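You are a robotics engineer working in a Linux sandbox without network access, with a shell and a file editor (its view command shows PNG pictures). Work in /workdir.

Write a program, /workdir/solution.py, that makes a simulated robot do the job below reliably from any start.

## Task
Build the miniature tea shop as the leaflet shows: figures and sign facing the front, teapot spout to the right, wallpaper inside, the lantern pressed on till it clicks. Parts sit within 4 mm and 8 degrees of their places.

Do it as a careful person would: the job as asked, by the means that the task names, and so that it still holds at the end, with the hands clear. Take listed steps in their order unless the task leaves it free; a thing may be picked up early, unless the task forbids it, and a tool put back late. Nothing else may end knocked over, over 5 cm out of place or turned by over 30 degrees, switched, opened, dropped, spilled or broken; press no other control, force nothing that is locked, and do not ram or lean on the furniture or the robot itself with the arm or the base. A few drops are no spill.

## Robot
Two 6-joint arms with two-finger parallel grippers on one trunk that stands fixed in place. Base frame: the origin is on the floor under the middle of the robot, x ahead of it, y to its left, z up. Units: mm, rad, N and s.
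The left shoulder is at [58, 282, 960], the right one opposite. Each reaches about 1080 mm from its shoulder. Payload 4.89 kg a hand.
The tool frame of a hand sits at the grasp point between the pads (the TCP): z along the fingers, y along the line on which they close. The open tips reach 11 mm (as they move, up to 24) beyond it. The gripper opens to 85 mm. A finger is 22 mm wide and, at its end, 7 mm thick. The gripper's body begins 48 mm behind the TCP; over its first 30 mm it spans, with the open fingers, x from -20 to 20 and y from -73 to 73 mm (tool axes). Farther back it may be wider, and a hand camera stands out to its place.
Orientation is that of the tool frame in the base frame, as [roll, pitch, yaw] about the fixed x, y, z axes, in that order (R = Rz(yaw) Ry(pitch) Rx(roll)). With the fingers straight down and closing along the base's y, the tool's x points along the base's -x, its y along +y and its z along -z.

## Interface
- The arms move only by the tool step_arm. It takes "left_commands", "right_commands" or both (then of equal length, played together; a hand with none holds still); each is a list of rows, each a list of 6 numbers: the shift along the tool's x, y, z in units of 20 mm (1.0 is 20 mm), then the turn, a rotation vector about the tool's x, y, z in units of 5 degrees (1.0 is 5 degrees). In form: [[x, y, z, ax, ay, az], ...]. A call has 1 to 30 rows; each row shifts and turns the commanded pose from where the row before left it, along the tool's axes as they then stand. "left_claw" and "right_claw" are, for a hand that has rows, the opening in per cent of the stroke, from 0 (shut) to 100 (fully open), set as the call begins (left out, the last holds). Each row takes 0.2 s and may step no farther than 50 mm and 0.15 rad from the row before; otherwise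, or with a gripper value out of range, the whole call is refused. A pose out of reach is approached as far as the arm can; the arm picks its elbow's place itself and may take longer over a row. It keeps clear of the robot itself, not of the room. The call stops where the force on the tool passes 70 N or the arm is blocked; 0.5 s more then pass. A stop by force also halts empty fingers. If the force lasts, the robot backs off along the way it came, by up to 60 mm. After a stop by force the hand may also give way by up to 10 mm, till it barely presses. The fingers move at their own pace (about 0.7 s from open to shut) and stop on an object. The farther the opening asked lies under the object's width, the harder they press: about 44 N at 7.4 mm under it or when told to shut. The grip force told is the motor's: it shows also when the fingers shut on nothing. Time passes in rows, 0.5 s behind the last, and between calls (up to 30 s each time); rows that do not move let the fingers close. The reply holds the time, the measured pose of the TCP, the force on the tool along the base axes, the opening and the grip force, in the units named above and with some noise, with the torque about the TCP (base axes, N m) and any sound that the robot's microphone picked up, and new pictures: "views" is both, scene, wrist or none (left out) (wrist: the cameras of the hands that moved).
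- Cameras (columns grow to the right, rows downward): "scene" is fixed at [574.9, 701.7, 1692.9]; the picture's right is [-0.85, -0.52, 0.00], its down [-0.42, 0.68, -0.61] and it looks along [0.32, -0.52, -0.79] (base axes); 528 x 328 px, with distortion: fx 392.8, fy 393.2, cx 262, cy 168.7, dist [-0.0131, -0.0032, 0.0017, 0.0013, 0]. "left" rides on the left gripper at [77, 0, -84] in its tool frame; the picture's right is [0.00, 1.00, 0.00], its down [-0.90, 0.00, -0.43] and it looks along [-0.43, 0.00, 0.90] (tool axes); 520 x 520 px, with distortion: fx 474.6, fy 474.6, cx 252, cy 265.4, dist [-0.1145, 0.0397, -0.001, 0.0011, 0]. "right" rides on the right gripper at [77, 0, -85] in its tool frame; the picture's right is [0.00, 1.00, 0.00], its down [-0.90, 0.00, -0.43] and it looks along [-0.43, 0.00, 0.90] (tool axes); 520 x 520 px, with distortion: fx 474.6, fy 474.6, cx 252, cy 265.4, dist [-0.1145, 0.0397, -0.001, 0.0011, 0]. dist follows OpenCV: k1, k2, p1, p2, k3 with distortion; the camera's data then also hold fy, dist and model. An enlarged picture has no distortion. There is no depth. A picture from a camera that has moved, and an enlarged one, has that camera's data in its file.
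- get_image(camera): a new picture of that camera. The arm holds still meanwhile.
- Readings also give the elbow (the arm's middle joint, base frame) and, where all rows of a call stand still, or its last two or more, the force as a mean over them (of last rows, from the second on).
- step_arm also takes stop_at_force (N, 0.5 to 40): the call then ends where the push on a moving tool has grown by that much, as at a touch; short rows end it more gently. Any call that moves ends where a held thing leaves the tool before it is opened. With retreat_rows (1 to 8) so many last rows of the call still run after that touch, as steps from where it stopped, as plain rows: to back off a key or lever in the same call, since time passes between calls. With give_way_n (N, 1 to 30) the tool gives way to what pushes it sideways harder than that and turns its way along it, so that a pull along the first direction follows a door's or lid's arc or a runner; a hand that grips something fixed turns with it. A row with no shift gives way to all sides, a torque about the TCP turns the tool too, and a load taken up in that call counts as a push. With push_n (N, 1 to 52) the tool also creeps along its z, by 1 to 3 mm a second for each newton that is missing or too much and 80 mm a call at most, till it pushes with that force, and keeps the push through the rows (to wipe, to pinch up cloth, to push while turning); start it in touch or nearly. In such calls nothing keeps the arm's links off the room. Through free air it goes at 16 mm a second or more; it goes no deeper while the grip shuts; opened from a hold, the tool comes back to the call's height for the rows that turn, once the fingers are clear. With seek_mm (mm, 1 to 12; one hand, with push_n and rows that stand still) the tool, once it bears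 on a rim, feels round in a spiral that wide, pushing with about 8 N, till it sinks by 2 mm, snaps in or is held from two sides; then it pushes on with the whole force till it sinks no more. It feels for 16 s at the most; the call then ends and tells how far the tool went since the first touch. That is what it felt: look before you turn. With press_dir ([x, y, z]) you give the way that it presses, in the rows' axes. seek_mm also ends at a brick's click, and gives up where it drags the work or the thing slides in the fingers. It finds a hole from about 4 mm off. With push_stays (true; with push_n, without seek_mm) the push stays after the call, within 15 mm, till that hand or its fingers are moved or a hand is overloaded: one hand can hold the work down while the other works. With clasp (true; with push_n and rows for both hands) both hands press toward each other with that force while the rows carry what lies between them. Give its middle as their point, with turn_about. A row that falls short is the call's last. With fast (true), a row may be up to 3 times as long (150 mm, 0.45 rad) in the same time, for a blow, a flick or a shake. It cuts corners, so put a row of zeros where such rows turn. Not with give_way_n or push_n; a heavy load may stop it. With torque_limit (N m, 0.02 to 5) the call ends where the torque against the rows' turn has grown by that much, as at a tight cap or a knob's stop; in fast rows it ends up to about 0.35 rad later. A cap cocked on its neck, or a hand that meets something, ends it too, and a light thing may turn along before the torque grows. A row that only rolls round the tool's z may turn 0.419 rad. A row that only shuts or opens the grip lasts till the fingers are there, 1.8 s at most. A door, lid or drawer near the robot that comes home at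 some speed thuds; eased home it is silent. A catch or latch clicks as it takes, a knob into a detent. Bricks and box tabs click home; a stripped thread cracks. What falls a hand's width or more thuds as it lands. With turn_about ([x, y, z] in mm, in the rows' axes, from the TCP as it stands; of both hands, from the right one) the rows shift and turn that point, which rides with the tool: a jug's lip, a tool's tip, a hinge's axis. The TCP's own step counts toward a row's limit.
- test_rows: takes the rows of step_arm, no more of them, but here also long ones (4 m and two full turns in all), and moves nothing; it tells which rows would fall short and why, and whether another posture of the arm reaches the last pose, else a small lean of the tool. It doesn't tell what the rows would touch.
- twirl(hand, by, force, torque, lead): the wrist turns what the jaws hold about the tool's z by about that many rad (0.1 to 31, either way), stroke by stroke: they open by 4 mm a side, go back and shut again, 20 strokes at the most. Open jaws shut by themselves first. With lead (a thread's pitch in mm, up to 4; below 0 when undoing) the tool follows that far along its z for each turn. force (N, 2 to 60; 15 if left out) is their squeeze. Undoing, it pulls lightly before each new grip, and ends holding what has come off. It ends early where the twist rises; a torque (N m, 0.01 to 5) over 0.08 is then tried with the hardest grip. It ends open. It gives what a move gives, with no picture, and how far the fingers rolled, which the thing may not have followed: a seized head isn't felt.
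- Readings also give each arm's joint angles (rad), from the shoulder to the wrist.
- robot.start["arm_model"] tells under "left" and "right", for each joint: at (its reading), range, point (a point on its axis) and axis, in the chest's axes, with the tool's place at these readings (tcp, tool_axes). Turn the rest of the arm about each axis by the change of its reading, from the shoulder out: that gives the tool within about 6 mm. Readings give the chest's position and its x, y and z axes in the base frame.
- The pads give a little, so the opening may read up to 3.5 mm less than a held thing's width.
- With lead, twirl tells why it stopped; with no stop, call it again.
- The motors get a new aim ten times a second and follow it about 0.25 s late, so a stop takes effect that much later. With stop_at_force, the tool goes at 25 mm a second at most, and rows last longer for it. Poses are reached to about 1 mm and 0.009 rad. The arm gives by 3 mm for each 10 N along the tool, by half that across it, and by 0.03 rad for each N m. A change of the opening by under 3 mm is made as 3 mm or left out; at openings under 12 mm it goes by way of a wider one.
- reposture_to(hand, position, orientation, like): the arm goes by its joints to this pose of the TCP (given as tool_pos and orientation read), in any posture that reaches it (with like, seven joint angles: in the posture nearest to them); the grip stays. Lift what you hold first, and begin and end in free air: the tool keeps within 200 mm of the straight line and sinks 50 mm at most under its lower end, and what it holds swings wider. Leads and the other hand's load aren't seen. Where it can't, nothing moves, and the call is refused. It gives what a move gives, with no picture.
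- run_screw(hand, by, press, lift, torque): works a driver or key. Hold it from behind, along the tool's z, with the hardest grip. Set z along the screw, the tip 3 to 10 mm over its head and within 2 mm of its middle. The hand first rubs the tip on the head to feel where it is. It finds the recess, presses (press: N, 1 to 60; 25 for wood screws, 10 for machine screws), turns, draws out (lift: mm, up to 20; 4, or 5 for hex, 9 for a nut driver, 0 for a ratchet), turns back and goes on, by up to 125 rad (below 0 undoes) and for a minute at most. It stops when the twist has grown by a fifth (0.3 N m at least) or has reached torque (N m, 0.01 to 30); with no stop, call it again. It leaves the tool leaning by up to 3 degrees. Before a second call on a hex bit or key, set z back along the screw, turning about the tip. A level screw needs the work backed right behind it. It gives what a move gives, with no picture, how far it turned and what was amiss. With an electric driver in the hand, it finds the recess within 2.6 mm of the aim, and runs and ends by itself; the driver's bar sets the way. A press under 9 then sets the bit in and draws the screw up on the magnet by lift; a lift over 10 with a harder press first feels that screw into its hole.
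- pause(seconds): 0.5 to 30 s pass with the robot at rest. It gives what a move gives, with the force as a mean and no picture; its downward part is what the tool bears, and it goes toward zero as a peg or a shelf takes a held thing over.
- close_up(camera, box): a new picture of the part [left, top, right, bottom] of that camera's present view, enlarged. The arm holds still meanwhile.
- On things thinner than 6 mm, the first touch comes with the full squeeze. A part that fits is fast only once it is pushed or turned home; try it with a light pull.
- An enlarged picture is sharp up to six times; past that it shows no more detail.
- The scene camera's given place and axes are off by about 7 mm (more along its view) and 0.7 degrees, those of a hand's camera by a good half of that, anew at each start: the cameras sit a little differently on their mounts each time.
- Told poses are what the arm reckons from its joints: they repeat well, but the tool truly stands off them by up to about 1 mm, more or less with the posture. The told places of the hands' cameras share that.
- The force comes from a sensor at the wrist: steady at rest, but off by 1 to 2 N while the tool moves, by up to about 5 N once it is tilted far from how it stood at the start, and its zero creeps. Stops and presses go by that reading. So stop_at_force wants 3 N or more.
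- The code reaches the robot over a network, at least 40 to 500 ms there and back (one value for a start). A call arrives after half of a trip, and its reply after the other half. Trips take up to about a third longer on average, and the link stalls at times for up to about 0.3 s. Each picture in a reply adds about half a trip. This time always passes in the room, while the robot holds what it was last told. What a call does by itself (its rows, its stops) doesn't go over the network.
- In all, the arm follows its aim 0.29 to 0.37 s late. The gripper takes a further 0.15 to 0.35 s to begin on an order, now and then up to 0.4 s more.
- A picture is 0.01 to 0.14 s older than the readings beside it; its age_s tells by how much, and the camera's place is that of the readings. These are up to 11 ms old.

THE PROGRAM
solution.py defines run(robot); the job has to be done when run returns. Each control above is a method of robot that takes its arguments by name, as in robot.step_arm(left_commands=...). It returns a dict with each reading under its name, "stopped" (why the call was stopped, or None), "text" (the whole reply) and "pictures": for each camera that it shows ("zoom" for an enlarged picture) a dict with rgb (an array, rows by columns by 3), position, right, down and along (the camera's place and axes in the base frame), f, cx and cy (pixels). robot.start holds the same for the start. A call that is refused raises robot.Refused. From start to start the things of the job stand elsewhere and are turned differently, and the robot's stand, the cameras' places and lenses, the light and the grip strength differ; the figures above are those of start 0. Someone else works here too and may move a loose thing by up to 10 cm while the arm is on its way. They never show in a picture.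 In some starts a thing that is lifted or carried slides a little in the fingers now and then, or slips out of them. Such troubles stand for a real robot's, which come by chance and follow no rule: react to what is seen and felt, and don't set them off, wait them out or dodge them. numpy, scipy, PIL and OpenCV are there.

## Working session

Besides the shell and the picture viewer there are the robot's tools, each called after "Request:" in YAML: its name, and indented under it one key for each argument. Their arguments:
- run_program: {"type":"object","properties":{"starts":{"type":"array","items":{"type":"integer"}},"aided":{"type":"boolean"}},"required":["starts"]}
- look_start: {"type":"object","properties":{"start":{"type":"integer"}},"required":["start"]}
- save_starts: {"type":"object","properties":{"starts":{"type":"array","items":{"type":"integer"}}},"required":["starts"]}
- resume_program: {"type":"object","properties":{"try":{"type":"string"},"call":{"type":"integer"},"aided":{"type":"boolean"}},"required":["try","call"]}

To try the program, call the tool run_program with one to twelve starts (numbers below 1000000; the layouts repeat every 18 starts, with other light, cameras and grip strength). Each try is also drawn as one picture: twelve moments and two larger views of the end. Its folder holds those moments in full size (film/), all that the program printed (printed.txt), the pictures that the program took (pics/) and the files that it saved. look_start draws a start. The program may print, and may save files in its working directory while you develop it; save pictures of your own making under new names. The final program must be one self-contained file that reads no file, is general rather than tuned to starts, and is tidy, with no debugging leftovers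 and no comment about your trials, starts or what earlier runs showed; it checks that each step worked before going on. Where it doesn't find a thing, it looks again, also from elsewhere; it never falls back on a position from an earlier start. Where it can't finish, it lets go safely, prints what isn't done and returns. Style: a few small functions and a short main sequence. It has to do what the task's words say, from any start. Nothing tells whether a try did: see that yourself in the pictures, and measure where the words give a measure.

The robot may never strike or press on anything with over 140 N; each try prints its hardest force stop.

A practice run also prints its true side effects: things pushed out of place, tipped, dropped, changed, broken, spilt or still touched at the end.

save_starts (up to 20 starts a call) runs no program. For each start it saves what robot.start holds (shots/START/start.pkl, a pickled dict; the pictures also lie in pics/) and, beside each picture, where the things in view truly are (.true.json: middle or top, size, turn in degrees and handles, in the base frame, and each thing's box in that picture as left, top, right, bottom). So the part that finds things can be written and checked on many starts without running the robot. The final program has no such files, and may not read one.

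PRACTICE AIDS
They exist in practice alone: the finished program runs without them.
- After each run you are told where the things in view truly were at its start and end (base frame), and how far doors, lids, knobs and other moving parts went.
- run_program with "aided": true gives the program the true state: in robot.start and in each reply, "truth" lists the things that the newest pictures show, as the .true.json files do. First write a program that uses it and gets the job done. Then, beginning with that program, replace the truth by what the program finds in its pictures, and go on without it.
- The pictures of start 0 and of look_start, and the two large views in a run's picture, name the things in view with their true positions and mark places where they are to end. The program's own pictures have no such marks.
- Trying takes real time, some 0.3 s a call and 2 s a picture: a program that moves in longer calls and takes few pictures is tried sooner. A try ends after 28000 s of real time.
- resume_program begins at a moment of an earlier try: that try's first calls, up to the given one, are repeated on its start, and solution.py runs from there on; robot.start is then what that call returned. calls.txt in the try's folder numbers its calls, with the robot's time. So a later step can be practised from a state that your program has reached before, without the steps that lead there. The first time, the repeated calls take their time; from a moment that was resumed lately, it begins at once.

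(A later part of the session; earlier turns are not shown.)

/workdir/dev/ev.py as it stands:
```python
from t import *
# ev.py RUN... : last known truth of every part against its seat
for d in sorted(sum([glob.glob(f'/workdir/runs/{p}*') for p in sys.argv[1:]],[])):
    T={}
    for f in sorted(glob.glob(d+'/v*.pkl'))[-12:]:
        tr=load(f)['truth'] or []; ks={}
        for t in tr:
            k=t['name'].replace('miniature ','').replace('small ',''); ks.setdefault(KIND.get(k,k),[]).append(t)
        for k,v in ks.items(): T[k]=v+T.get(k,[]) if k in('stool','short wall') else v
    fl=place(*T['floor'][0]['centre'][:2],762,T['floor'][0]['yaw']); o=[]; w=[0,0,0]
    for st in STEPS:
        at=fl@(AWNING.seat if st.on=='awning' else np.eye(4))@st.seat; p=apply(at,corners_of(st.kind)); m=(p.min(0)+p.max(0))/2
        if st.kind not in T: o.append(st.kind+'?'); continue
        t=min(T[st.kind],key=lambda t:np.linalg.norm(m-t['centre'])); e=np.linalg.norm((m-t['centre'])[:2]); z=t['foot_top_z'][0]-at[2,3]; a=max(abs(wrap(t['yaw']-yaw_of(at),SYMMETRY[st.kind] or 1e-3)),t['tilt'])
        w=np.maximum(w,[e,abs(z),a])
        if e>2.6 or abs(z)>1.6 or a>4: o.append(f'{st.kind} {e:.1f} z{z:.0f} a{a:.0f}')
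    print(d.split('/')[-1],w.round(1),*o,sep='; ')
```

Request:
run_program:
  starts: [240,241,242,243,244,245,252,253,254,255,256,257]
  aided: true

```text
start 240: the program ran to its end; ended at 2205 s after 882 calls; force stops 0; side effects: none; picture: runs/041_start240/film.png
truly, at the start (base frame, mm): miniature shop floor middle [856.0, 49.0, 755.0], turned -156.0 degrees; miniature dresser middle [802.0, -354.0, 776.0], turned -93.0 degrees; miniature counter middle [1017.0, -221.0, 760.0], turned 109.0 degrees; miniature tea urn middle [846.0, -133.0, 767.0], turned -97.0 degrees; miniature teapot middle [932.0, -228.0, 753.0], turned -74.0 degrees; miniature cake middle [720.0, -439.0, 749.0], turned -146.0 degrees; miniature table middle [936.0, -319.0, 758.0], turned -78.0 degrees; miniature stool middle [835.0, -212.0, 753.0], turned 156.0 degrees; miniature stool middle [881.0, -350.0, 753.0], turned 174.0 degrees; miniature plant pot middle [655.0, -49.0, 760.0], turned -94.0 degrees; miniature bush middle [663.0, -363.0, 762.0], turned -85.0 degrees; miniature lamp post middle [1025.0, -319.0, 777.0], turned -37.0 degrees; small cat figure middle [661.0, -139.0, 769.0], turned -89.0 degrees; small frog figure middle [678.0, -258.0, 768.0], turned -75.0 degrees; small rabbit figure middle [776.0, -228.0, 775.0], turned -72.0 degrees; long miniature wall middle [1048.0, 400.0, 813.0], turned -70.0 degrees
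truly, at the end (base frame, mm): miniature shop floor middle [797.0, 64.0, 755.0], turned -170.0 degrees; miniature dresser middle [883.0, 24.0, 798.0], turned -170.0 degrees; miniature counter middle [798.0, 58.0, 782.0], turned -170.0 degrees; miniature tea urn middle [728.0, -4.0, 789.0], turned 123.0 degrees; miniature teapot middle [836.0, 64.0, 806.0], turned -169.0 degrees; miniature cake middle [761.0, 51.0, 802.0], turned 43.0 degrees; miniature table middle [847.0, 134.0, 780.0], turned 52.0 degrees; miniature stool middle [802.0, 125.0, 775.0], turned -14.0 degrees; miniature stool middle [892.0, 142.0, 775.0], turned -35.0 degrees; miniature plant pot middle [735.0, 117.0, 782.0], turned 96.0 degrees; miniature bush middle [735.0, 118.0, 815.0], turned 105.0 degrees; miniature lamp post middle [675.0, 107.0, 799.0], turned -41.0 degrees; small cat figure middle [806.0, 12.0, 791.0], turned -169.0 degrees; small frog figure middle [892.0, 142.0, 808.0], turned -171.0 degrees; small rabbit figure middle [802.0, 125.0, 815.0], turned -170.0 degrees; long miniature wall middle [812.0, -17.0, 811.0], turned -170.0 degrees
Mishap: the fingers did not close on the cake.

start 241: the program ran to its end; ended at 1918 s after 768 calls; force stops 0; side effects: none; picture: runs/041_start241/film.png
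truly, at the start (base frame, mm): miniature shop floor middle [907.0, 91.0, 755.0], turned -88.0 degrees; miniature dresser middle [820.0, -223.0, 776.0], turned -95.0 degrees; miniature counter middle [992.0, -269.0, 760.0], turned 63.0 degrees; miniature tea urn middle [705.0, 128.0, 767.0], turned -78.0 degrees; miniature teapot middle [882.0, -231.0, 753.0], turned -90.0 degrees; miniature cake middle [957.0, -136.0, 749.0], turned 139.0 degrees; miniature table middle [872.0, -99.0, 758.0], turned 30.0 degrees; miniature stool middle [661.0, -388.0, 753.0], turned 83.0 degrees; miniature stool middle [785.0, -308.0, 753.0], turned -58.0 degrees; miniature plant pot middle [699.0, -23.0, 760.0], turned -131.0 degrees; miniature bush middle [758.0, 21.0, 762.0], turned 13.0 degrees; miniature lamp post middle [810.0, -410.0, 777.0], turned -147.0 degrees; small cat figure middle [668.0, -150.0, 769.0], turned -70.0 degrees; small frog figure middle [797.0, -131.0, 768.0], turned -75.0 degrees; small rabbit figure middle [663.0, -312.0, 775.0], turned -11.0 degrees; long miniature wall middle [935.0, 400.0, 813.0], turned -90.0 degrees
truly, at the end (base frame, mm): miniature shop floor middle [737.0, 77.0, 755.0], turned -89.0 degrees; miniature dresser middle [790.0, 156.0, 798.0], turned -89.0 degrees; miniature counter middle [743.0, 77.0, 782.0], turned 91.0 degrees; miniature tea urn middle [793.0, -2.0, 789.0], turned -166.0 degrees; miniature teapot middle [742.0, 114.0, 806.0], turned -88.0 degrees; miniature cake middle [743.0, 39.0, 802.0], turned -155.0 degrees; miniature table middle [675.0, 137.0, 780.0], turned -59.0 degrees; miniature stool middle [674.0, 183.0, 775.0], turned -6.0 degrees; miniature stool middle [677.0, 91.0, 775.0], turned -147.0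 degrees; miniature plant pot middle [675.0, 23.0, 782.0], turned 139.0 degrees; miniature bush middle [675.0, 23.0, 815.0], turned -76.0 degrees; miniature lamp post middle [675.0, -37.0, 799.0], turned 124.0 degrees; small cat figure middle [789.0, 78.0, 791.0], turned -88.0 degrees; small frog figure middle [674.0, 183.0, 808.0], turned -90.0 degrees; small rabbit figure middle [677.0, 91.0, 815.0], turned -90.0 degrees; long miniature wall middle [819.0, 78.0, 811.0], turned -89.0 degrees
Mishap: the frog is not where it should be.

start 242: the program ran to its end; ended at 1941 s after 729 calls; force stops 0; side effects: none; picture: runs/041_start242/film.png
truly, at the start (base frame, mm): miniature shop floor middle [883.0, 47.0, 755.0], turned -88.0 degrees; miniature dresser middle [891.0, -352.0, 776.0], turned -160.0 degrees; miniature counter middle [849.0, -467.0, 760.0], turned -56.0 degrees; miniature tea urn middle [857.0, -161.0, 767.0], turned -23.0 degrees; miniature teapot middle [888.0, -232.0, 753.0], turned -80.0 degrees; miniature cake middle [1023.0, -88.0, 749.0], turned 79.0 degrees; miniature table middle [984.0, -161.0, 758.0], turned 86.0 degrees; miniature stool middle [718.0, -222.0, 753.0], turned -167.0 degrees; miniature stool middle [774.0, -268.0, 753.0], turned -16.0 degrees; miniature plant pot middle [794.0, -183.0, 760.0], turned -9.0 degrees; miniature bush middle [1011.0, -248.0, 762.0], turned 141.0 degrees; miniature lamp post middle [734.0, -27.0, 777.0], turned -98.0 degrees; small cat figure middle [668.0, -104.0, 769.0], turned -76.0 degrees; small frog figure middle [658.0, -189.0, 768.0], turned -116.0 degrees; small rabbit figure middle [756.0, -388.0, 775.0], turned -67.0 degrees; long miniature wall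 middle [995.0, 374.0, 813.0], turned -95.0 degrees
truly, at the end (base frame, mm): miniature shop floor middle [745.0, 75.0, 755.0], turned -88.0 degrees; miniature counter middle [751.0, 76.0, 782.0], turned 93.0 degrees; miniature tea urn middle [803.0, -3.0, 789.0], turned -111.0 degrees; miniature teapot middle [749.0, 114.0, 806.0], turned -88.0 degrees; miniature cake middle [753.0, 38.0, 802.0], turned 141.0 degrees; miniature table middle [683.0, 135.0, 780.0], turned -172.0 degrees; miniature stool middle [685.0, 89.0, 775.0], turned 89.0 degrees; miniature stool middle [681.0, 181.0, 775.0], turned -103.0 degrees; miniature plant pot middle [683.0, 21.0, 782.0], turned -97.0 degrees; miniature bush middle [683.0, 21.0, 815.0], turned -146.0 degrees; miniature lamp post middle [686.0, -39.0, 799.0], turned 173.0 degrees; small cat figure middle [797.0, 78.0, 791.0], turned -87.0 degrees; small frog figure middle [681.0, 182.0, 808.0], turned -89.0 degrees; small rabbit figure middle [685.0, 89.0, 815.0], turned -88.0 degrees; long miniature wall middle [827.0, 78.0, 811.0], turned -88.0 degrees; short miniature wall middle [782.0, 203.0, 816.0], turned 2.0 degrees

start 243: the program ran to its end; ended at 2173 s after 800 calls; force stops 0; side effects: none; picture: runs/041_start243/film.png
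truly, at the start (base frame, mm): miniature shop floor middle [889.0, -6.0, 755.0], turned -91.0 degrees; miniature dresser middle [830.0, -489.0, 776.0], turned 76.0 degrees; miniature counter middle [739.0, -524.0, 760.0], turned -79.0 degrees; miniature tea urn middle [674.0, -129.0, 767.0], turned 170.0 degrees; miniature teapot middle [877.0, -269.0, 753.0], turned -81.0 degrees; miniature cake middle [980.0, -302.0, 749.0], turned -17.0 degrees; miniature table middle [733.0, 26.0, 758.0], turned 125.0 degrees; miniature stool middle [904.0, -213.0, 753.0], turned 67.0 degrees; miniature stool middle [743.0, -411.0, 753.0], turned -160.0 degrees; miniature plant pot middle [755.0, -209.0, 760.0], turned -87.0 degrees; miniature bush middle [666.0, -38.0, 762.0], turned -20.0 degrees; miniature lamp post middle [892.0, -344.0, 777.0], turned -158.0 degrees; small cat figure middle [801.0, -305.0, 769.0], turned -79.0 degrees; small frog figure middle [680.0, -306.0, 768.0], turned -79.0 degrees; small rabbit figure middle [665.0, -374.0, 775.0], turned -80.0 degrees; long miniature wall middle [1003.0, 312.0, 813.0], turned -91.0 degrees
truly, at the end (base frame, mm): miniature shop floor middle [762.0, 8.0, 755.0], turned -91.0 degrees; miniature counter middle [768.0, 8.0, 782.0], turned 89.0 degrees; miniature teapot middle [769.0, 46.0, 806.0], turned -91.0 degrees; miniature cake middle [767.0, -30.0, 802.0], turned 108.0 degrees; miniature table middle [704.0, 72.0, 780.0], turned 35.0 degrees; miniature stool middle [703.0, 25.0, 775.0], turned -24.0 degrees; miniature stool middle [704.0, 117.0, 775.0], turned 109.0 degrees; miniature plant pot middle [697.0, -42.0, 782.0], turned -178.0 degrees; miniature bush middle [698.0, -42.0, 815.0], turned -110.0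 degrees; miniature lamp post middle [696.0, -102.0, 799.0], turned 111.0 degrees; small frog figure middle [704.0, 117.0, 808.0], turned -92.0 degrees; small rabbit figure middle [703.0, 25.0, 815.0], turned -92.0 degrees; long miniature wall middle [844.0, 6.0, 811.0], turned -91.0 degrees; short miniature wall middle [807.0, 133.0, 816.0], turned -1.0 degrees; short miniature wall middle [801.0, -119.0, 816.0], turned 179.0 degrees; striped awning middle [803.0, 7.0, 879.0], turned -91.0 degrees

start 244: the program ran to its end; ended at 2036 s after 731 calls; force stops 0; side effects: none; picture: runs/041_start244/film.png
truly, at the start (base frame, mm): miniature shop floor middle [794.0, 64.0, 755.0], turned -177.0 degrees; miniature dresser middle [761.0, -87.0, 776.0], turned 177.0 degrees; miniature counter middle [895.0, -119.0, 760.0], turned -179.0 degrees; miniature tea urn middle [805.0, -194.0, 767.0], turned 122.0 degrees; miniature teapot middle [875.0, -261.0, 753.0], turned -85.0 degrees; miniature cake middle [805.0, -432.0, 749.0], turned -82.0 degrees; miniature table middle [989.0, -278.0, 758.0], turned 21.0 degrees; miniature stool middle [983.0, -358.0, 753.0], turned 173.0 degrees; miniature stool middle [673.0, -395.0, 753.0], turned 132.0 degrees; miniature plant pot middle [689.0, -95.0, 760.0], turned -121.0 degrees; miniature bush middle [952.0, -195.0, 762.0], turned -113.0 degrees; miniature lamp post middle [819.0, -313.0, 777.0], turned 89.0 degrees; small cat figure middle [682.0, -157.0, 769.0], turned -91.0 degrees; small frog figure middle [708.0, -222.0, 768.0], turned -70.0 degrees; small rabbit figure middle [663.0, -339.0, 775.0], turned -102.0 degrees; long miniature wall middle [1024.0, 376.0, 813.0], turned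 -86.0 degrees
truly, at the end (base frame, mm): miniature shop floor middle [794.0, 64.0, 755.0], turned -177.0 degrees; miniature dresser middle [875.0, 13.0, 798.0], turned -177.0 degrees; miniature counter middle [794.0, 58.0, 782.0], turned -177.0 degrees; miniature tea urn middle [717.0, 5.0, 789.0], turned -55.0 degrees; miniature teapot middle [832.0, 59.0, 806.0], turned -177.0 degrees; miniature cake middle [757.0, 56.0, 802.0], turned 101.0 degrees; miniature table middle [853.0, 127.0, 780.0], turned 104.0 degrees; miniature stool middle [807.0, 125.0, 775.0], turned -144.0 degrees; miniature stool middle [899.0, 129.0, 775.0], turned 140.0 degrees; miniature plant pot middle [739.0, 125.0, 782.0], turned 47.0 degrees; miniature bush middle [739.0, 125.0, 815.0], turned -74.0 degrees; miniature lamp post middle [679.0, 122.0, 799.0], turned -87.0 degrees; small cat figure middle [798.0, 12.0, 791.0], turned -177.0 degrees; small frog figure middle [899.0, 130.0, 808.0], turned 180.0 degrees; small rabbit figure middle [807.0, 125.0, 815.0], turned -178.0 degrees; long miniature wall middle [798.0, -18.0, 811.0], turned -177.0 degrees

start 245: the program ran to its end; ended at 1760 s after 695 calls; force stops 0; side effects: none; picture: runs/041_start245/film.png
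truly, at the start (base frame, mm): miniature shop floor middle [915.0, 126.0, 755.0], turned -91.0 degrees; miniature dresser middle [886.0, -257.0, 776.0], turned 19.0 degrees; miniature counter middle [996.0, -96.0, 760.0], turned 162.0 degrees; miniature tea urn middle [811.0, -228.0, 767.0], turned -90.0 degrees; miniature teapot middle [887.0, -76.0, 753.0], turned 112.0 degrees; miniature cake middle [975.0, -174.0, 749.0], turned -150.0 degrees; miniature table middle [908.0, -170.0, 758.0], turned 6.0 degrees; miniature stool middle [738.0, -257.0, 753.0], turned -95.0 degrees; miniature stool middle [749.0, 60.0, 753.0], turned -87.0 degrees; miniature plant pot middle [663.0, -20.0, 760.0], turned -71.0 degrees; miniature bush middle [1054.0, -208.0, 762.0], turned -67.0 degrees; miniature lamp post middle [815.0, -127.0, 777.0], turned 133.0 degrees; small cat figure middle [670.0, 84.0, 769.0], turned 127.0 degrees; small frog figure middle [655.0, -150.0, 768.0], turned -89.0 degrees; small rabbit figure middle [737.0, -109.0, 775.0], turned -107.0 degrees; long miniature wall middle [902.0, 485.0, 813.0], turned -107.0 degrees
truly, at the end (base frame, mm): miniature shop floor middle [796.0, 95.0, 755.0], turned -91.0 degrees; miniature counter middle [802.0, 95.0, 782.0], turned -91.0 degrees; miniature teapot middle [802.0, 133.0, 806.0], turned -92.0 degrees; miniature cake middle [801.0, 58.0, 802.0], turned -85.0 degrees; miniature table middle [736.0, 159.0, 780.0], turned 170.0 degrees; miniature stool middle [738.0, 204.0, 775.0], turned 174.0 degrees; miniature stool middle [736.0, 112.0, 775.0], turned -164.0 degrees; miniature plant pot middle [731.0, 45.0, 782.0], turned -162.0 degrees; miniature bush middle [731.0, 45.0, 815.0], turned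 2.0 degrees; miniature lamp post middle [730.0, -16.0, 799.0], turned 42.0 degrees; small frog figure middle [737.0, 205.0, 808.0], turned -91.0 degrees; small rabbit figure middle [735.0, 112.0, 815.0], turned -92.0 degrees; long miniature wall middle [878.0, 94.0, 811.0], turned -91.0 degrees; short miniature wall middle [840.0, 221.0, 816.0], turned -1.0 degrees; short miniature wall middle [836.0, -31.0, 816.0], turned 179.0 degrees; striped awning middle [838.0, 95.0, 879.0], turned -91.0 degrees

start 252: the program ran to its end; ended at 1942 s after 795 calls; force stops 0; side effects: none; picture: runs/041_start252/film.png
truly, at the start (base frame, mm): miniature shop floor middle [908.0, 104.0, 755.0], turned -88.0 degrees; miniature dresser middle [1075.0, -378.0, 776.0], turned -174.0 degrees; miniature counter middle [1048.0, -241.0, 760.0], turned 111.0 degrees; miniature tea urn middle [807.0, -168.0, 767.0], turned 126.0 degrees; miniature teapot middle [817.0, -86.0, 753.0], turned -88.0 degrees; miniature cake middle [880.0, -304.0, 749.0], turned 0.0 degrees; miniature table middle [961.0, -322.0, 758.0], turned 159.0 degrees; miniature stool middle [697.0, 80.0, 753.0], turned 8.0 degrees; miniature stool middle [749.0, -43.0, 753.0], turned 151.0 degrees; miniature plant pot middle [760.0, -108.0, 760.0], turned -93.0 degrees; miniature bush middle [970.0, -137.0, 762.0], turned -139.0 degrees; miniature lamp post middle [780.0, -332.0, 777.0], turned -126.0 degrees; small cat figure middle [692.0, -22.0, 769.0], turned -93.0 degrees; small frog figure middle [722.0, -167.0, 768.0], turned 19.0 degrees; small rabbit figure middle [676.0, -278.0, 775.0], turned -70.0 degrees; long miniature wall middle [1005.0, 434.0, 813.0], turned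 -103.0 degrees
truly, at the end (base frame, mm): miniature shop floor middle [757.0, 147.0, 755.0], turned -102.0 degrees; miniature dresser middle [826.0, 213.0, 798.0], turned -102.0 degrees; miniature counter middle [763.0, 146.0, 782.0], turned -102.0 degrees; miniature tea urn middle [794.0, 58.0, 789.0], turned 24.0 degrees; miniature teapot middle [770.0, 183.0, 806.0], turned -101.0 degrees; miniature cake middle [755.0, 109.0, 802.0], turned -102.0 degrees; miniature table middle [711.0, 220.0, 780.0], turned -62.0 degrees; miniature stool middle [720.0, 265.0, 775.0], turned -94.0 degrees; miniature stool middle [702.0, 175.0, 775.0], turned 49.0 degrees; miniature plant pot middle [684.0, 109.0, 782.0], turned 165.0 degrees; miniature bush middle [684.0, 109.0, 815.0], turned -40.0 degrees; miniature lamp post middle [672.0, 50.0, 799.0], turned 132.0 degrees; small cat figure middle [808.0, 137.0, 791.0], turned -101.0 degrees; small frog figure middle [720.0, 265.0, 808.0], turned -104.0 degrees; small rabbit figure middle [702.0, 175.0, 815.0], turned -102.0 degrees; long miniature wall middle [837.0, 131.0, 811.0], turned -102.0 degrees

start 253: the program ran to its end; ended at 1846 s after 737 calls; force stops 0; side effects: none; picture: runs/041_start253/film.png
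truly, at the start (base frame, mm): miniature shop floor middle [864.0, -40.0, 755.0], turned -87.0 degrees; miniature dresser middle [978.0, -270.0, 776.0], turned -6.0 degrees; miniature counter middle [789.0, -408.0, 760.0], turned 88.0 degrees; miniature tea urn middle [669.0, -155.0, 767.0], turned 8.0 degrees; miniature teapot middle [830.0, -254.0, 753.0], turned -104.0 degrees; miniature cake middle [730.0, -289.0, 749.0], turned -94.0 degrees; miniature table middle [985.0, -381.0, 758.0], turned 101.0 degrees; miniature stool middle [903.0, -330.0, 753.0], turned -38.0 degrees; miniature stool middle [883.0, -530.0, 753.0], turned -144.0 degrees; miniature plant pot middle [765.0, -228.0, 760.0], turned 98.0 degrees; miniature bush middle [717.0, 52.0, 762.0], turned 6.0 degrees; miniature lamp post middle [914.0, -221.0, 777.0], turned 27.0 degrees; small cat figure middle [664.0, -228.0, 769.0], turned -72.0 degrees; small frog figure middle [668.0, -296.0, 768.0], turned -100.0 degrees; small rabbit figure middle [673.0, -411.0, 775.0], turned -68.0 degrees; long miniature wall middle [1029.0, 269.0, 813.0], turned -86.0 degrees
truly, at the end (base frame, mm): miniature shop floor middle [754.0, -41.0, 755.0], turned -87.0 degrees; miniature counter middle [760.0, -41.0, 782.0], turned -88.0 degrees; miniature teapot middle [758.0, -3.0, 806.0], turned -87.0 degrees; miniature cake middle [761.0, -79.0, 802.0], turned -180.0 degrees; miniature table middle [690.0, 18.0, 780.0], turned -131.0 degrees; miniature stool middle [693.0, -28.0, 775.0], turned -125.0 degrees; miniature stool middle [688.0, 64.0, 775.0], turned 129.0 degrees; miniature plant pot middle [692.0, -96.0, 782.0], turned 11.0 degrees; miniature bush middle [692.0, -97.0, 815.0], turned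 -80.0 degrees; miniature lamp post middle [696.0, -157.0, 799.0], turned -60.0 degrees; small frog figure middle [688.0, 63.0, 808.0], turned -89.0 degrees; small rabbit figure middle [693.0, -28.0, 815.0], turned -88.0 degrees; long miniature wall middle [836.0, -36.0, 811.0], turned -87.0 degrees; short miniature wall middle [788.0, 87.0, 816.0], turned 3.0 degrees; short miniature wall middle [802.0, -164.0, 816.0], turned -177.0 degrees; striped awning middle [795.0, -39.0, 879.0], turned -87.0 degrees

start 254: the program ran to its end; ended at 2287 s after 831 calls; force stops 0; side effects: none; picture: runs/041_start254/film.png
truly, at the start (base frame, mm): miniature shop floor middle [820.0, 47.0, 755.0], turned -30.0 degrees; miniature dresser middle [664.0, -407.0, 776.0], turned 6.0 degrees; miniature counter middle [995.0, -298.0, 760.0], turned 78.0 degrees; miniature tea urn middle [903.0, -366.0, 767.0], turned 113.0 degrees; miniature teapot middle [926.0, -166.0, 753.0], turned -65.0 degrees; miniature cake middle [827.0, -453.0, 749.0], turned -62.0 degrees; miniature table middle [857.0, -157.0, 758.0], turned -60.0 degrees; miniature stool middle [818.0, -312.0, 753.0], turned -89.0 degrees; miniature stool middle [836.0, -239.0, 753.0], turned -71.0 degrees; miniature plant pot middle [756.0, -203.0, 760.0], turned -114.0 degrees; miniature bush middle [919.0, -296.0, 762.0], turned 67.0 degrees; miniature lamp post middle [758.0, -421.0, 777.0], turned 115.0 degrees; small cat figure middle [658.0, -149.0, 769.0], turned 58.0 degrees; small frog figure middle [674.0, -264.0, 768.0], turned -92.0 degrees; small rabbit figure middle [676.0, -345.0, 775.0], turned -133.0 degrees; long miniature wall middle [984.0, 417.0, 813.0], turned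 -80.0 degrees
truly, at the end (base frame, mm): miniature shop floor middle [780.0, 91.0, 755.0], turned -2.0 degrees; miniature dresser middle [703.0, 148.0, 798.0], turned -2.0 degrees; miniature counter middle [780.0, 97.0, 782.0], turned 178.0 degrees; miniature tea urn middle [861.0, 143.0, 789.0], turned -93.0 degrees; miniature teapot middle [742.0, 98.0, 806.0], turned -2.0 degrees; miniature cake middle [817.0, 95.0, 802.0], turned 111.0 degrees; miniature table middle [716.0, 33.0, 780.0], turned -60.0 degrees; miniature stool middle [670.0, 35.0, 775.0], turned -91.0 degrees; miniature bush middle [829.0, 25.0, 815.0], turned 124.0 degrees; miniature lamp post middle [889.0, 23.0, 799.0], turned -77.0 degrees; small cat figure middle [781.0, 143.0, 791.0], turned -2.0 degrees; small frog figure middle [670.0, 34.0, 808.0], turned -3.0 degrees; small rabbit figure middle [762.0, 31.0, 815.0], turned -2.0 degrees; long miniature wall middle [783.0, 173.0, 811.0], turned -2.0 degrees; short miniature wall middle [655.0, 137.0, 816.0], turned 88.0 degrees; short miniature wall middle [907.0, 129.0, 816.0], turned -92.0 degrees
Mishap: the fingers did not close on the counter.

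start 255: the program ran to its end; ended at 2108 s after 769 calls; force stops 0; side effects: none; picture: runs/041_start255/film.png
truly, at the start (base frame, mm): miniature shop floor middle [897.0, 149.0, 755.0], turned -91.0 degrees; miniature dresser middle [1085.0, -312.0, 776.0], turned -65.0 degrees; miniature counter middle [808.0, -151.0, 760.0], turned -119.0 degrees; miniature tea urn middle [700.0, 90.0, 767.0], turned -45.0 degrees; miniature teapot middle [875.0, -49.0, 753.0], turned -79.0 degrees; miniature cake middle [968.0, -187.0, 749.0], turned 153.0 degrees; miniature table middle [965.0, -77.0, 758.0], turned 126.0 degrees; miniature stool middle [671.0, 155.0, 753.0], turned 160.0 degrees; miniature stool middle [760.0, 114.0, 753.0], turned -140.0 degrees; miniature plant pot middle [821.0, -37.0, 760.0], turned -5.0 degrees; miniature bush middle [678.0, 29.0, 762.0], turned -93.0 degrees; miniature lamp post middle [936.0, -327.0, 777.0], turned -9.0 degrees; small cat figure middle [671.0, -47.0, 769.0], turned -55.0 degrees; small frog figure middle [674.0, -148.0, 768.0], turned -88.0 degrees; small rabbit figure middle [759.0, -309.0, 775.0], turned -119.0 degrees; long miniature wall middle [986.0, 473.0, 813.0], turned -92.0 degrees
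truly, at the end (base frame, mm): miniature shop floor middle [829.0, 136.0, 755.0], turned -91.0 degrees; miniature counter middle [835.0, 137.0, 782.0], turned -90.0 degrees; miniature tea urn middle [883.0, 56.0, 789.0], turned 39.0 degrees; miniature teapot middle [835.0, 175.0, 806.0], turned -91.0 degrees; miniature cake middle [835.0, 99.0, 802.0], turned 173.0 degrees; miniature table middle [769.0, 199.0, 780.0], turned 96.0 degrees; miniature stool middle [769.0, 153.0, 775.0], turned 69.0 degrees; miniature stool middle [770.0, 244.0, 775.0], turned 129.0 degrees; miniature plant pot middle [765.0, 85.0, 782.0], turned -145.0 degrees; miniature bush middle [765.0, 86.0, 815.0], turned 177.0 degrees; miniature lamp post middle [764.0, 25.0, 799.0], turned -100.0 degrees; small cat figure middle [881.0, 136.0, 791.0], turned -90.0 degrees; small frog figure middle [770.0, 245.0, 808.0], turned -92.0 degrees; small rabbit figure middle [769.0, 154.0, 815.0], turned -92.0 degrees; long miniature wall middle [911.0, 135.0, 811.0], turned -91.0 degrees; short miniature wall middle [873.0, 262.0, 816.0], turned 0.0 degrees
Mishap: the urn is not where it was.

start 256: the program ran to its end; ended at 2116 s after 808 calls; force stops 0; side effects: none; picture: runs/041_start256/film.png
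truly, at the start (base frame, mm): miniature shop floor middle [890.0, 60.0, 755.0], turned -87.0 degrees; miniature dresser middle [796.0, -271.0, 776.0], turned -94.0 degrees; miniature counter middle [1044.0, -175.0, 760.0], turned -98.0 degrees; miniature tea urn middle [725.0, 49.0, 767.0], turned 76.0 degrees; miniature teapot middle [869.0, -145.0, 753.0], turned -8.0 degrees; miniature cake middle [1034.0, 42.0, 749.0], turned -46.0 degrees; miniature table middle [739.0, -20.0, 758.0], turned 124.0 degrees; miniature stool middle [937.0, -154.0, 753.0], turned 16.0 degrees; miniature stool middle [784.0, -386.0, 753.0], turned -39.0 degrees; miniature plant pot middle [750.0, -94.0, 760.0], turned -86.0 degrees; miniature bush middle [659.0, -184.0, 762.0], turned -44.0 degrees; miniature lamp post middle [987.0, -342.0, 777.0], turned -163.0 degrees; small cat figure middle [651.0, -88.0, 769.0], turned 3.0 degrees; small frog figure middle [805.0, -172.0, 768.0], turned 4.0 degrees; small rabbit figure middle [694.0, -287.0, 775.0], turned -113.0 degrees; long miniature wall middle [979.0, 402.0, 813.0], turned -101.0 degrees
truly, at the end (base frame, mm): miniature shop floor middle [722.0, 116.0, 755.0], turned -87.0 degrees; miniature dresser middle [773.0, 197.0, 798.0], turned -87.0 degrees; miniature counter middle [728.0, 116.0, 782.0], turned 94.0 degrees; miniature tea urn middle [781.0, 39.0, 789.0], turned -11.0 degrees; miniature teapot middle [725.0, 154.0, 806.0], turned -87.0 degrees; miniature cake middle [731.0, 78.0, 802.0], turned 77.0 degrees; miniature table middle [659.0, 175.0, 780.0], turned 38.0 degrees; miniature stool middle [662.0, 129.0, 775.0], turned 149.0 degrees; miniature stool middle [657.0, 221.0, 775.0], turned -126.0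 degrees; miniature plant pot middle [661.0, 61.0, 782.0], turned -172.0 degrees; miniature bush middle [661.0, 60.0, 815.0], turned -131.0 degrees; miniature lamp post middle [665.0, 1.0, 799.0], turned -79.0 degrees; small cat figure middle [774.0, 119.0, 791.0], turned -86.0 degrees; small frog figure middle [657.0, 221.0, 808.0], turned -88.0 degrees; small rabbit figure middle [662.0, 129.0, 815.0], turned -87.0 degrees; long miniature wall middle [804.0, 121.0, 811.0], turned -87.0 degrees
Mishap: the counter is not where it was.

start 257: the program ran to its end; ended at 2116 s after 812 calls; force stops 0; side effects: none; picture: runs/041_start257/film.png
truly, at the start (base frame, mm): miniature shop floor middle [919.0, 31.0, 755.0], turned -90.0 degrees; miniature dresser middle [988.0, -189.0, 776.0], turned 27.0 degrees; miniature counter middle [691.0, -52.0, 760.0], turned 155.0 degrees; miniature tea urn middle [876.0, -477.0, 767.0], turned -15.0 degrees; miniature teapot middle [884.0, -171.0, 753.0], turned 8.0 degrees; miniature cake middle [793.0, -108.0, 749.0], turned -90.0 degrees; miniature table middle [754.0, 122.0, 758.0], turned -38.0 degrees; miniature stool middle [776.0, -198.0, 753.0], turned 170.0 degrees; miniature stool middle [940.0, -243.0, 753.0], turned 101.0 degrees; miniature plant pot middle [825.0, -200.0, 760.0], turned -85.0 degrees; miniature bush middle [938.0, -300.0, 762.0], turned -14.0 degrees; miniature lamp post middle [721.0, -353.0, 777.0], turned 121.0 degrees; small cat figure middle [671.0, -144.0, 769.0], turned 164.0 degrees; small frog figure middle [663.0, -207.0, 768.0], turned 128.0 degrees; small rabbit figure middle [652.0, -297.0, 775.0], turned -89.0 degrees; long miniature wall middle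 [969.0, 406.0, 813.0], turned -78.0 degrees
truly, at the end (base frame, mm): miniature shop floor middle [762.0, 32.0, 755.0], turned -89.0 degrees; miniature counter middle [768.0, 33.0, 782.0], turned -89.0 degrees; miniature tea urn middle [817.0, -47.0, 789.0], turned -104.0 degrees; miniature teapot middle [767.0, 71.0, 806.0], turned -89.0 degrees; miniature cake middle [768.0, -5.0, 802.0], turned -179.0 degrees; miniature table middle [701.0, 94.0, 780.0], turned -127.0 degrees; miniature stool middle [702.0, 48.0, 775.0], turned 81.0 degrees; miniature stool middle [701.0, 140.0, 775.0], turned -102.0 degrees; miniature plant pot middle [699.0, -20.0, 782.0], turned -173.0 degrees; miniature bush middle [699.0, -20.0, 815.0], turned -103.0 degrees; miniature lamp post middle [699.0, -80.0, 799.0], turned 32.0 degrees; small cat figure middle [814.0, 33.0, 791.0], turned -89.0 degrees; small frog figure middle [701.0, 140.0, 808.0], turned -91.0 degrees; small rabbit figure middle [702.0, 48.0, 815.0], turned -90.0 degrees; long miniature wall middle [844.0, 33.0, 811.0], turned -89.0 degrees; short miniature wall middle [803.0, 159.0, 816.0], turned 0.0 degrees
```

```bash
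cd /workdir; cd dev; python ev.py 041 | cut -c1-200 | head -30; python sum.py 041 | grep -v "take_stock\|snap\|fallen?\|hunted\|it sank\|end; real" | cut -c1-140 | head -70
```

```text
041_start240; [2.2 0.  1. ]; lantern?; lamp?; short wall?; short wall?; awning?; sign?
041_start241; [1.9 0.  1. ]; lantern?; lamp?; short wall?; short wall?; awning?; sign?
041_start242; [2. 0. 1.]; lantern?; lamp?; short wall?; short wall?; awning?; sign?
041_start243; [2.1 0.  1. ]; lantern?; lamp?; short wall?; short wall?; awning?; sign?
041_start244; [2.1 0.  3. ]; lantern?; lamp?; short wall?; short wall?; awning?; sign?
041_start245; [1.5 0.  1. ]; lantern?; lamp?; short wall?; short wall?; awning?; sign?
041_start252; [252.2   0.  180. ]; lantern?; lamp?; short wall 252.2 z0 a180; awning?; sign?
041_start253; [1.6 0.  2. ]; lantern?; lamp?; short wall?; short wall?; awning?; sign?
041_start254; [1.6 0.  1. ]; lantern?; lamp?; short wall?; short wall?; awning?; sign?
041_start255; [1.7 0.  1. ]; lantern?; lamp?; short wall?; short wall?; awning?; sign?
041_start256; [2.2 0.  1. ]; lantern?; lamp?; short wall?; short wall?; awning?; sign?
041_start257; [2. 0. 2.]; lantern?; lamp?; short wall?; short wall?; awning?; sign?
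== 041_start240
cake: [254|645] !! TROUBLE the fingers did not close on the cake
stool: [381|1003] inspect floor [-0 -0.7 0.3 0 0 -0 ] 0.98 SLID [-0.8 -0.2 -0.6 -3.3 1.2 -0 ] [0.62] true [-0.1 -0.2 1.2 0 0 ]
short wall: [773|1933] inspect floor [-0.3 0.2 0.2 0.1 -0.1 0.1] 0.92 aside [-1.9 -0.6 0.3 -0.1 0.1 -0 ] [0.78, 0.49] [0.65] true None
slide rack: [808|2020] way rack m0.78 [-3.9 -1.2 0.5] 3
slide rack: [808|2020] refit sign(933,356.5,750,-69.8) m0.35 d[ 3.7 1.2 -0.3]
== 041_start241
slide floor: [95|271] MOVED frog(797.2,-130.7,740,-75) [-10.7 63.2 -0.3 0 0 ]
slide floor: [125|341] MOVED frog(797.2,-130.7,740,-75) [-15.7 53.2 -0.3 9 0 ]
table: [358|884] refit table(674.9,140.3,762,-88.8) m0.30 d[-3 -0.3 -0 ]
table: [358|884] sits table False [-3 -0.3 0 0 0 -0 ]
frog: [392|969] way frog m0.00 [-0.2 -0.4 -1.3] 3
frog: [392|969] !! TROUBLE the frog is not where it should be
long wall: [611|1534] inspect floor [-0.4 -0.5 0.2 0 -0 0.2] 0.86 aside [ 1.7 -1 0.4 -0.2 0.1 0.2] [0.87, 0.79] [0.67] true [ 0.3 0 -0.6 -0.
== 041_start242
cake: [230|656] inspect floor [ 0.5 1 -0 0.2 0 -0.2] 0.94 SLID [ 0.1 -0.1 -2.1 0.2 -0.4 0 ] [0.83] true [ 0.3 -0.2 -1.2 0 0 ]
cake: [233|664] lowered cake True [-0.1 -0.5 -2 -0.1 0 -0.1]
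long wall: [561|1482] lowered long wall True [ 0.6 -0.7 3 -0.2 1.4 -0.1]
== 041_start243
table: [355|974] refit table(703.8,74.6,762,-91.1) m0.28 d[-2.6 0.3 -0 ]
frog: [384|1044] way frog m0.63 [0.5 0.1 7 ] 3
== 041_start244
counter: [156|482] inspect floor [ 0.2 -0.8 -0.1 0 -0 0.1] 0.97 SLID [-1.4 -0.6 -3.5 -0 3.8 -0.2] [0.82] true [-1.1 -0.6 1.9 0.2 4 ]
lantern: [445|1224] inspect floor [-0.2 -0.5 -0 0 -0 0.1] 0.96 SLID [-1 -0.5 2.6 0 -1.7 -0 ] [0.72] true None
lantern: [448|1231] lowered lantern True [-0.9 -0 2.9 -0 0.1 0 ]
long wall: [552|1539] inspect floor [ 0.3 0.3 0.1 -0 -0.1 0 ] 0.80 aside [ 0.8 -0.7 -3.5 -0.3 -0.1 0.1] [0.72, 0.63] [0.72] true [-0.2 -0.6 
sign: [691|1930] refit sign(900,368.8,750,-85) m0.20 d[-0 -0.1 -0.2]
== 041_start245
dresser: [166|474] inspect floor [-0.3 0.2 0.5 -0.1 -0 -0 ] 0.98 SLID [ 0.5 2.8 -6.1 3 -0 -0.1] [0.84] true [-0.3 0.1 0.3 -0.2 3 ]
teapot: [265|717] inspect floor [ 0.3 0.6 0.1 0.1 -0.1 0.1] 0.95 SLID [-1.2 -0.9 1.8 -0.4 2 -0.2] [0.74] true [-0 -0.4 -1.3 -0.8 1 ]
long wall: [539|1357] inspect floor [ 0.1 0.3 0.3 -0.1 -0 0.1] 0.90 aside [ 1.7 -0.9 0.4 -0.1 -0 0.2] [0.86, 0.79] [0.67] true [ 1.3 0.5 -0.
sign: [673|1696] inspect awning [-0.7 0.8 0 0 0 -0.1] 0.98 aside [-0.5 -0.1 -6.1 0 -0.4 -0.2] [0.69, 0.71] [0.64] true None
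== 041_start252
frog: [419|1033] inspect floor [-0.7 0.3 0.1 0 -0 -0 ] 0.75 SLID [-0.3 0.4 -0.3 -0.3 0.1 -9.1] [0.53] true [-0.1 -1.4 0.3 -2.6 0 ]
== 041_start253
slide rack: [655|1632] way rack m0.80 [-4.6 -0.9 1.4] 3
== 041_start254
counter: [203|587] !! TROUBLE the fingers did not close on the counter
long wall: [637|1736] lowered long wall False [-1.7 -1.3 5.3 -0.3 2.6 0.1]
long wall: [650|1770] lowered long wall False [-2.9 -1.8 4.8 0.5 -0.6 0 ]
long wall: [657|1789] inspect floor [ 0 -0.3 0.2 -0 0 0 ] 0.85 aside [ 2.9 0.2 0.4 -0 -1.6 -0 ] [0.76, 0.83] [0.74] true [-0.1 2 -0.4 -0 3 ]
short wall: [697|1910] seek [-0.3, 0.6, -0.3]~ left {'push_n': 10, 'seek_
short wall: [732|2012] seek [-3.1, -1.6, -0.1]~ left {'push_n': 10, 'seek_
slide rack: [759|2091] refit sign(857.4,393.9,750,-80.1) m0.30 d[-3.1 -2.8 0.1]
== 041_start255
slide floor: [52|199] MOVED urn(699.8,90.8,740,0) [ 35.2 -67.8 0 0 0 ]
slide floor: [81|268] MOVED urn(699.8,90.8,740,0) [ 18.2 -67.8 0 0 0 ]
urn: [87|290] refit urn(699.8,90.8,740,0) m0.00 d[0 0 0] FAILED
urn: [87|290] !! TROUBLE the urn is not where it was
urn: [104|344] refit urn(699.8,90.8,740,0) m0.00 d[0 0 0] FAILED
cat: [142|458] inspect floor [-0.2 0.1 -0.1 0.1 0.1 -0 ] 0.97 SLID [ 0 0.7 -1.8 -0.5 -0 -0.3] [0.68] true [-0.1 -0.2 0.9 0.4 0 ]
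dresser: [181|566] lowered dresser True [-0.4 0.5 5.6 0.3 -0.1 0 ]
slide rack: [696|1909] way rack m0.82 [ 4.3 -0.8 -1.2] 3
slide rack: [696|1909] refit sign(865.8,474.7,750,-94.1) m0.27 d[-3 0.8 0.8]
== 041_start256
counter: [239|670] MOVED counter(911.5,-322.8,740,81.9) [-57.5 -7.2 0 7.1 0 ]
counter: [239|670] refit counter(911.5,-322.8,740,81.9) m0.00 d[ 0 0 -0] FAILED
counter: [239|670] !! TROUBLE the counter is not where it was
counter: [256|722] refit counter(911.5,-322.8,740,81.9) m0.00 d[ 0 0 -0] FAILED
cake: [324|900] refit cake(730.9,78.3,793,123.2) m0.17 d[-0.7 -0.2 0 ]
table: [400|1079] refit table(658.1,177.7,762,-86.8) m0.28 d[-2.5 -0.4 0 ]
long wall: [634|1666] inspect floor [0.1 0.2 0.1 0 0 0.1] 0.83 aside [ 1.9 -1.4 -0.4 -0.3 0 0.1] [0.88, 0.8] [0.72] true [ 0.1 -0.2 -0.2 0 0
sign: [768|2016] refit sign(858.3,422.5,750,-100.3) m0.21 d[-0.1 0.3 -0.1]
== 041_start257
table: [390|1040] refit table(700.8,96.7,762,-89.3) m0.28 d[-3 -0.5 0 ]
table: [390|1040] sits table False [-3 -0.5 0 0 0 0 ]
awning: [757|1974] inspect floor [ 1.6 -1.1 -0.1 0 -0 -0.1] 0.95 SLID [-1 0.3 -0.2 0 0.6 0.1] [0.81] true None
```

```bash
cd /workdir; for r in 241 255; do grep "seize \|MOVED\|slide " runs/041_start$r/log.txt | grep -v " pic " | head -11 | tr -s ' ' | cut -c1-130; done; grep -B7 -A14 "did not close" runs/041_start254/log.txt | grep -v " pic " | tr -s ' ' | cut -c1-170 | head -9; grep "hunted" runs/041_start254/log.txt; grep -A70 "install long wall" runs/041_start254/log.txt | grep -v " pic " | tr -s ' '| cut -c1-210 | head -24
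```

```text
[49|149] slide floor(907.4,90.4,762.0,-88.5) [floor(907.4,90.4,762.0,-88.5)] (737.4,75.4,762.0,-88.5)
[49|149] seize urn(705.4,127.1,740.0,0.0) Plan(0.0 left w30 yaw0 tilt0 x-0 ->(740.1,281.1,740.0,0.0))
[73|226] seize plant pot(699.6,-23.8,740.0,0.0) Plan(0.0 right w32 yaw0 tilt0 x-0 ->(740.1,-168.9,740.0,0.0))
[93|267] seize bush(758.2,20.9,740.0,0.0) Plan(0.0 right w34 yaw0 tilt0 x-0 ->(725.1,-108.9,740.0,0.0))
[95|271] MOVED frog(797.2,-130.7,740.0,-75.0) [-10.7 63.2 -0.3 0. 0. ]
[109|296] seize floor(907.4,90.4,762.0,-88.5) Plan(0.4 left w8 yaw180 tilt-12 x-2 ->(737.4,75.4,762.0,-88.5))
[125|341] MOVED frog(797.2,-130.7,740.0,-75.0) [-15.7 53.2 -0.3 9. 0. ]
[129|352] seize urn(740.0,281.0,740.0,0.0) Plan(0.0 left w30 yaw0 tilt0 x-0 ->(792.8,-2.5,762.0,-88.6))
[158|419] seize cat(668.0,-150.4,740.0,-71.0) Plan(0.0 left w36 yaw90 tilt0 x-0 ->(788.7,77.1,762.0,-88.5))
[192|506] seize dresser(820.0,-223.2,740.0,-94.6) Plan(0.4 right w24 yaw0 tilt-20 x-0 ->(790.1,155.2,762.0,-88.6))
[228|599] seize counter(991.6,-269.6,740.0,62.9) Plan(0.9 right w32 yaw180 tilt-12 x-31 ->(743.2,76.1,762.0,91.4))
[49|160] slide floor(897.4,149.7,762.0,-90.9) [floor(897.4,149.7,762.0,-90.9)] (827.4,134.7,762.0,-90.9)
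[49|160] seize stool(760.1,114.3,740.0,0.0) Plan(0.0 right w26 yaw0 tilt0 x-0 ->(756.8,-69.8,740.0,0.0))
[52|199] MOVED urn(699.8,90.8,740.0,0.0) [ 35.2 -67.8 0. 0. 0. ]
[66|227] seize floor(897.4,149.7,762.0,-90.9) Plan(0.0 left w8 yaw0 tilt0 x-0 ->(827.4,134.7,762.0,-90.9))
[81|268] MOVED urn(699.8,90.8,740.0,0.0) [ 18.2 -67.8 0. 0. 0. ]
[85|280] seize urn(699.8,90.8,740.0,0.0) Plan(0.1 left w30 yaw0 tilt-12 x0 ->(882.6,55.3,762.0,89.4))
[104|344] slide floor(829.2,136.2,762.0,-90.7) [floor(829.2,136.2,762.0,-90.7)] (829.2,136.2,762.0,-90.7)
[104|344] seize urn(718.7,23.4,740.0,0.0) Plan(0.1 left w30 yaw0 tilt-12 x0 ->(882.2,55.5,762.0,89.3))
[128|422] seize cat(671.0,-46.3,740.0,-56.3) Plan(0.0 left w36 yaw90 tilt0 x-0 ->(881.1,134.9,762.0,-90.7))
[163|520] seize dresser(1085.2,-311.3,740.0,-65.3) Plan(2.0 right w52 yaw90 tilt35 x0 ->(681.8,-54.8,740.0,-65.3))
[190|590] seize dresser(680.1,-55.1,740.0,-64.6) Plan(0.0 left w52 yaw90 tilt0 x-0 ->(885.1,213.1,762.0,-90.7))
[192|564] way counter m0.58 [0.1 0.4 0.4] 3
[192|564] placed counter true-meant [0.6 0.9 0. 0. 0. ]
[192|564] seize counter(906.5,-361.4,740.0,0.4) Plan(0.8 right w32 yaw0 tilt-12 x-41 ->(781.7,97.2,762.0,178.2))
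[194|571] refit counter(906.6,-361.1,740.0,0.4) m0.62 d[ 0.1 0.3 -0.1]
[200|582] ~ right {'right_claw': 0.0} pos [864.8, -360.9, 781.8] F [0.1, 0.4, 0.5] T [-0.05, -0.02, 0.01] open 0.0 
[203|587] !! TROUBLE the fingers did not close on the counter
[205|595] take_stock
[220|640] way floor m0.53 [ 0.1 -0.9 -0.1] 6
[220|640] refit rack(924.3,407.3,762.0,-80.1) m0.70 d[-0.2 -0. 0.1]
[239|714]    hunted counter(939.0,-400.3,740.0,2.6) None 
[612|1668] install long wall
[612|1668] seize long wall(956.2,407.7,750.0,-79.4) Plan(0.8 left w8 yaw0 tilt12 x1 ->(784.1,172.4,748.0,-1.9))
[615|1682] refit long wall(955.9,408.4,750.0,-79.4) m0.89 d[-0.8 -0.1 0. ]
[620|1691] ~ left {'left_claw': 0.0} pos [956.4, 407.4, 860.4] F [-0.1, 0.1, 0.3] T [0.0, -0.02, -0.07] open 8.1 
[622|1694] weight long wall 1.9 calls 1
[631|1723] inspect floor [0.4 0.3 0.1 0. 0.1 0. ] 0.88 aside [-0.4 -1.6 0.1 -0.3 0.3 0.1] [0.76, 0.84] [0.75] true [ 0.4 1.5 0.1 -0.2 0. ]
[636|1732] ~ left {'stop_at_force': 6} pos [786.2, 173.9, 872.5] F [-0.7, 0.7, 0.3] T [-0.07, -0.14, -0.03] open 8.1 stopped in row 6 (left hand): touch
[637|1736] ~ left {'push_n': 10, 'seek_mm': 4} pos [788.9, 173.2, 863.6] F [0.5, 0.7, 0.8] T [-0.09, 0.11, -0.02] open 8.1 the left tool went since the first touch: [2.9, -0.6, -8.5] | stopped in row 4 (left ha
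[637|1736] lowered long wall False [-1.7 -1.3 5.3 -0.3 2.6 0.1]
[644|1755] inspect floor [ 0. 0. -0. 0. 0.1 -0. ] 0.87 aside [ 0.1 -0.7 0.4 -0.1 -0.1 0.1] [0.77, 0.83] [0.74] true [ 0.2 1.6 -0.5 -0.3 3. ]
[649|1764] ~ left {'stop_at_force': 6} pos [786.0, 174.5, 872.2] F [0.4, 0.7, 0.1] T [-0.1, -0.22, -0.04] open 8.1 stopped in row 6 (left hand): touch
[650|1770] ~ left {'push_n': 10, 'seek_mm': 4} pos [781.5, 171.8, 862.8] F [-0.1, 0.3, -0.5] T [-0.02, 0.16, 0.0] open 8.1 the left tool went since the first touch: [-4.6, -2.4, -9.2] | stopped in row 4 (left h
[650|1770] lowered long wall False [-2.9 -1.8 4.8 0.5 -0.6 0. ]
[657|1789] inspect floor [ 0. -0.3 0.2 -0. 0. 0. ] 0.85 aside [ 2.9 0.2 0.4 -0. -1.6 -0. ] [0.76, 0.83] [0.74] true [-0.1 2. -0.4 -0. 3. ]
[660|1796] ~ left {'stop_at_force': 6} pos [786.2, 175.2, 871.9] F [-0.8, 0.7, -0.2] T [-0.07, -0.17, -0.03] open 8.1 stopped in row 6 (left hand): touch
[661|1802] ~ left {'push_n': 10, 'seek_mm': 4} pos [786.2, 171.4, 857.5] F [-5.1, 1.2, 9.8] T [-0.05, 0.27, 0.0] open 8.1 the left tool went since the first touch: [0.1, -3.6, -14.4] | stopped in row 4 (left ha
[661|1802] lowered long wall True [-1. -2.9 -0.2 0.6 0.7 -0. ]
[664|1808] study long wall(784.5,172.5,748.0,-1.9)
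[670|1826] way long wall m0.56 [0.2 0.1 0. ] 3
[670|1826] sits long wall True [ 0.2 -0.5 0.2 -0.2 0. 0. ]
[670|1826] placed long wall true-meant [-0.5 0.5 0. -0.1 0. ]
[670|1826] checkpoint 15
[670|1826] install short wall
[670|1826] seize short wall(883.9,465.8,750.0,-79.6) Plan(0.0 left w8 yaw0 tilt0 x-0 ->(657.0,137.4,748.0,88.1))
```

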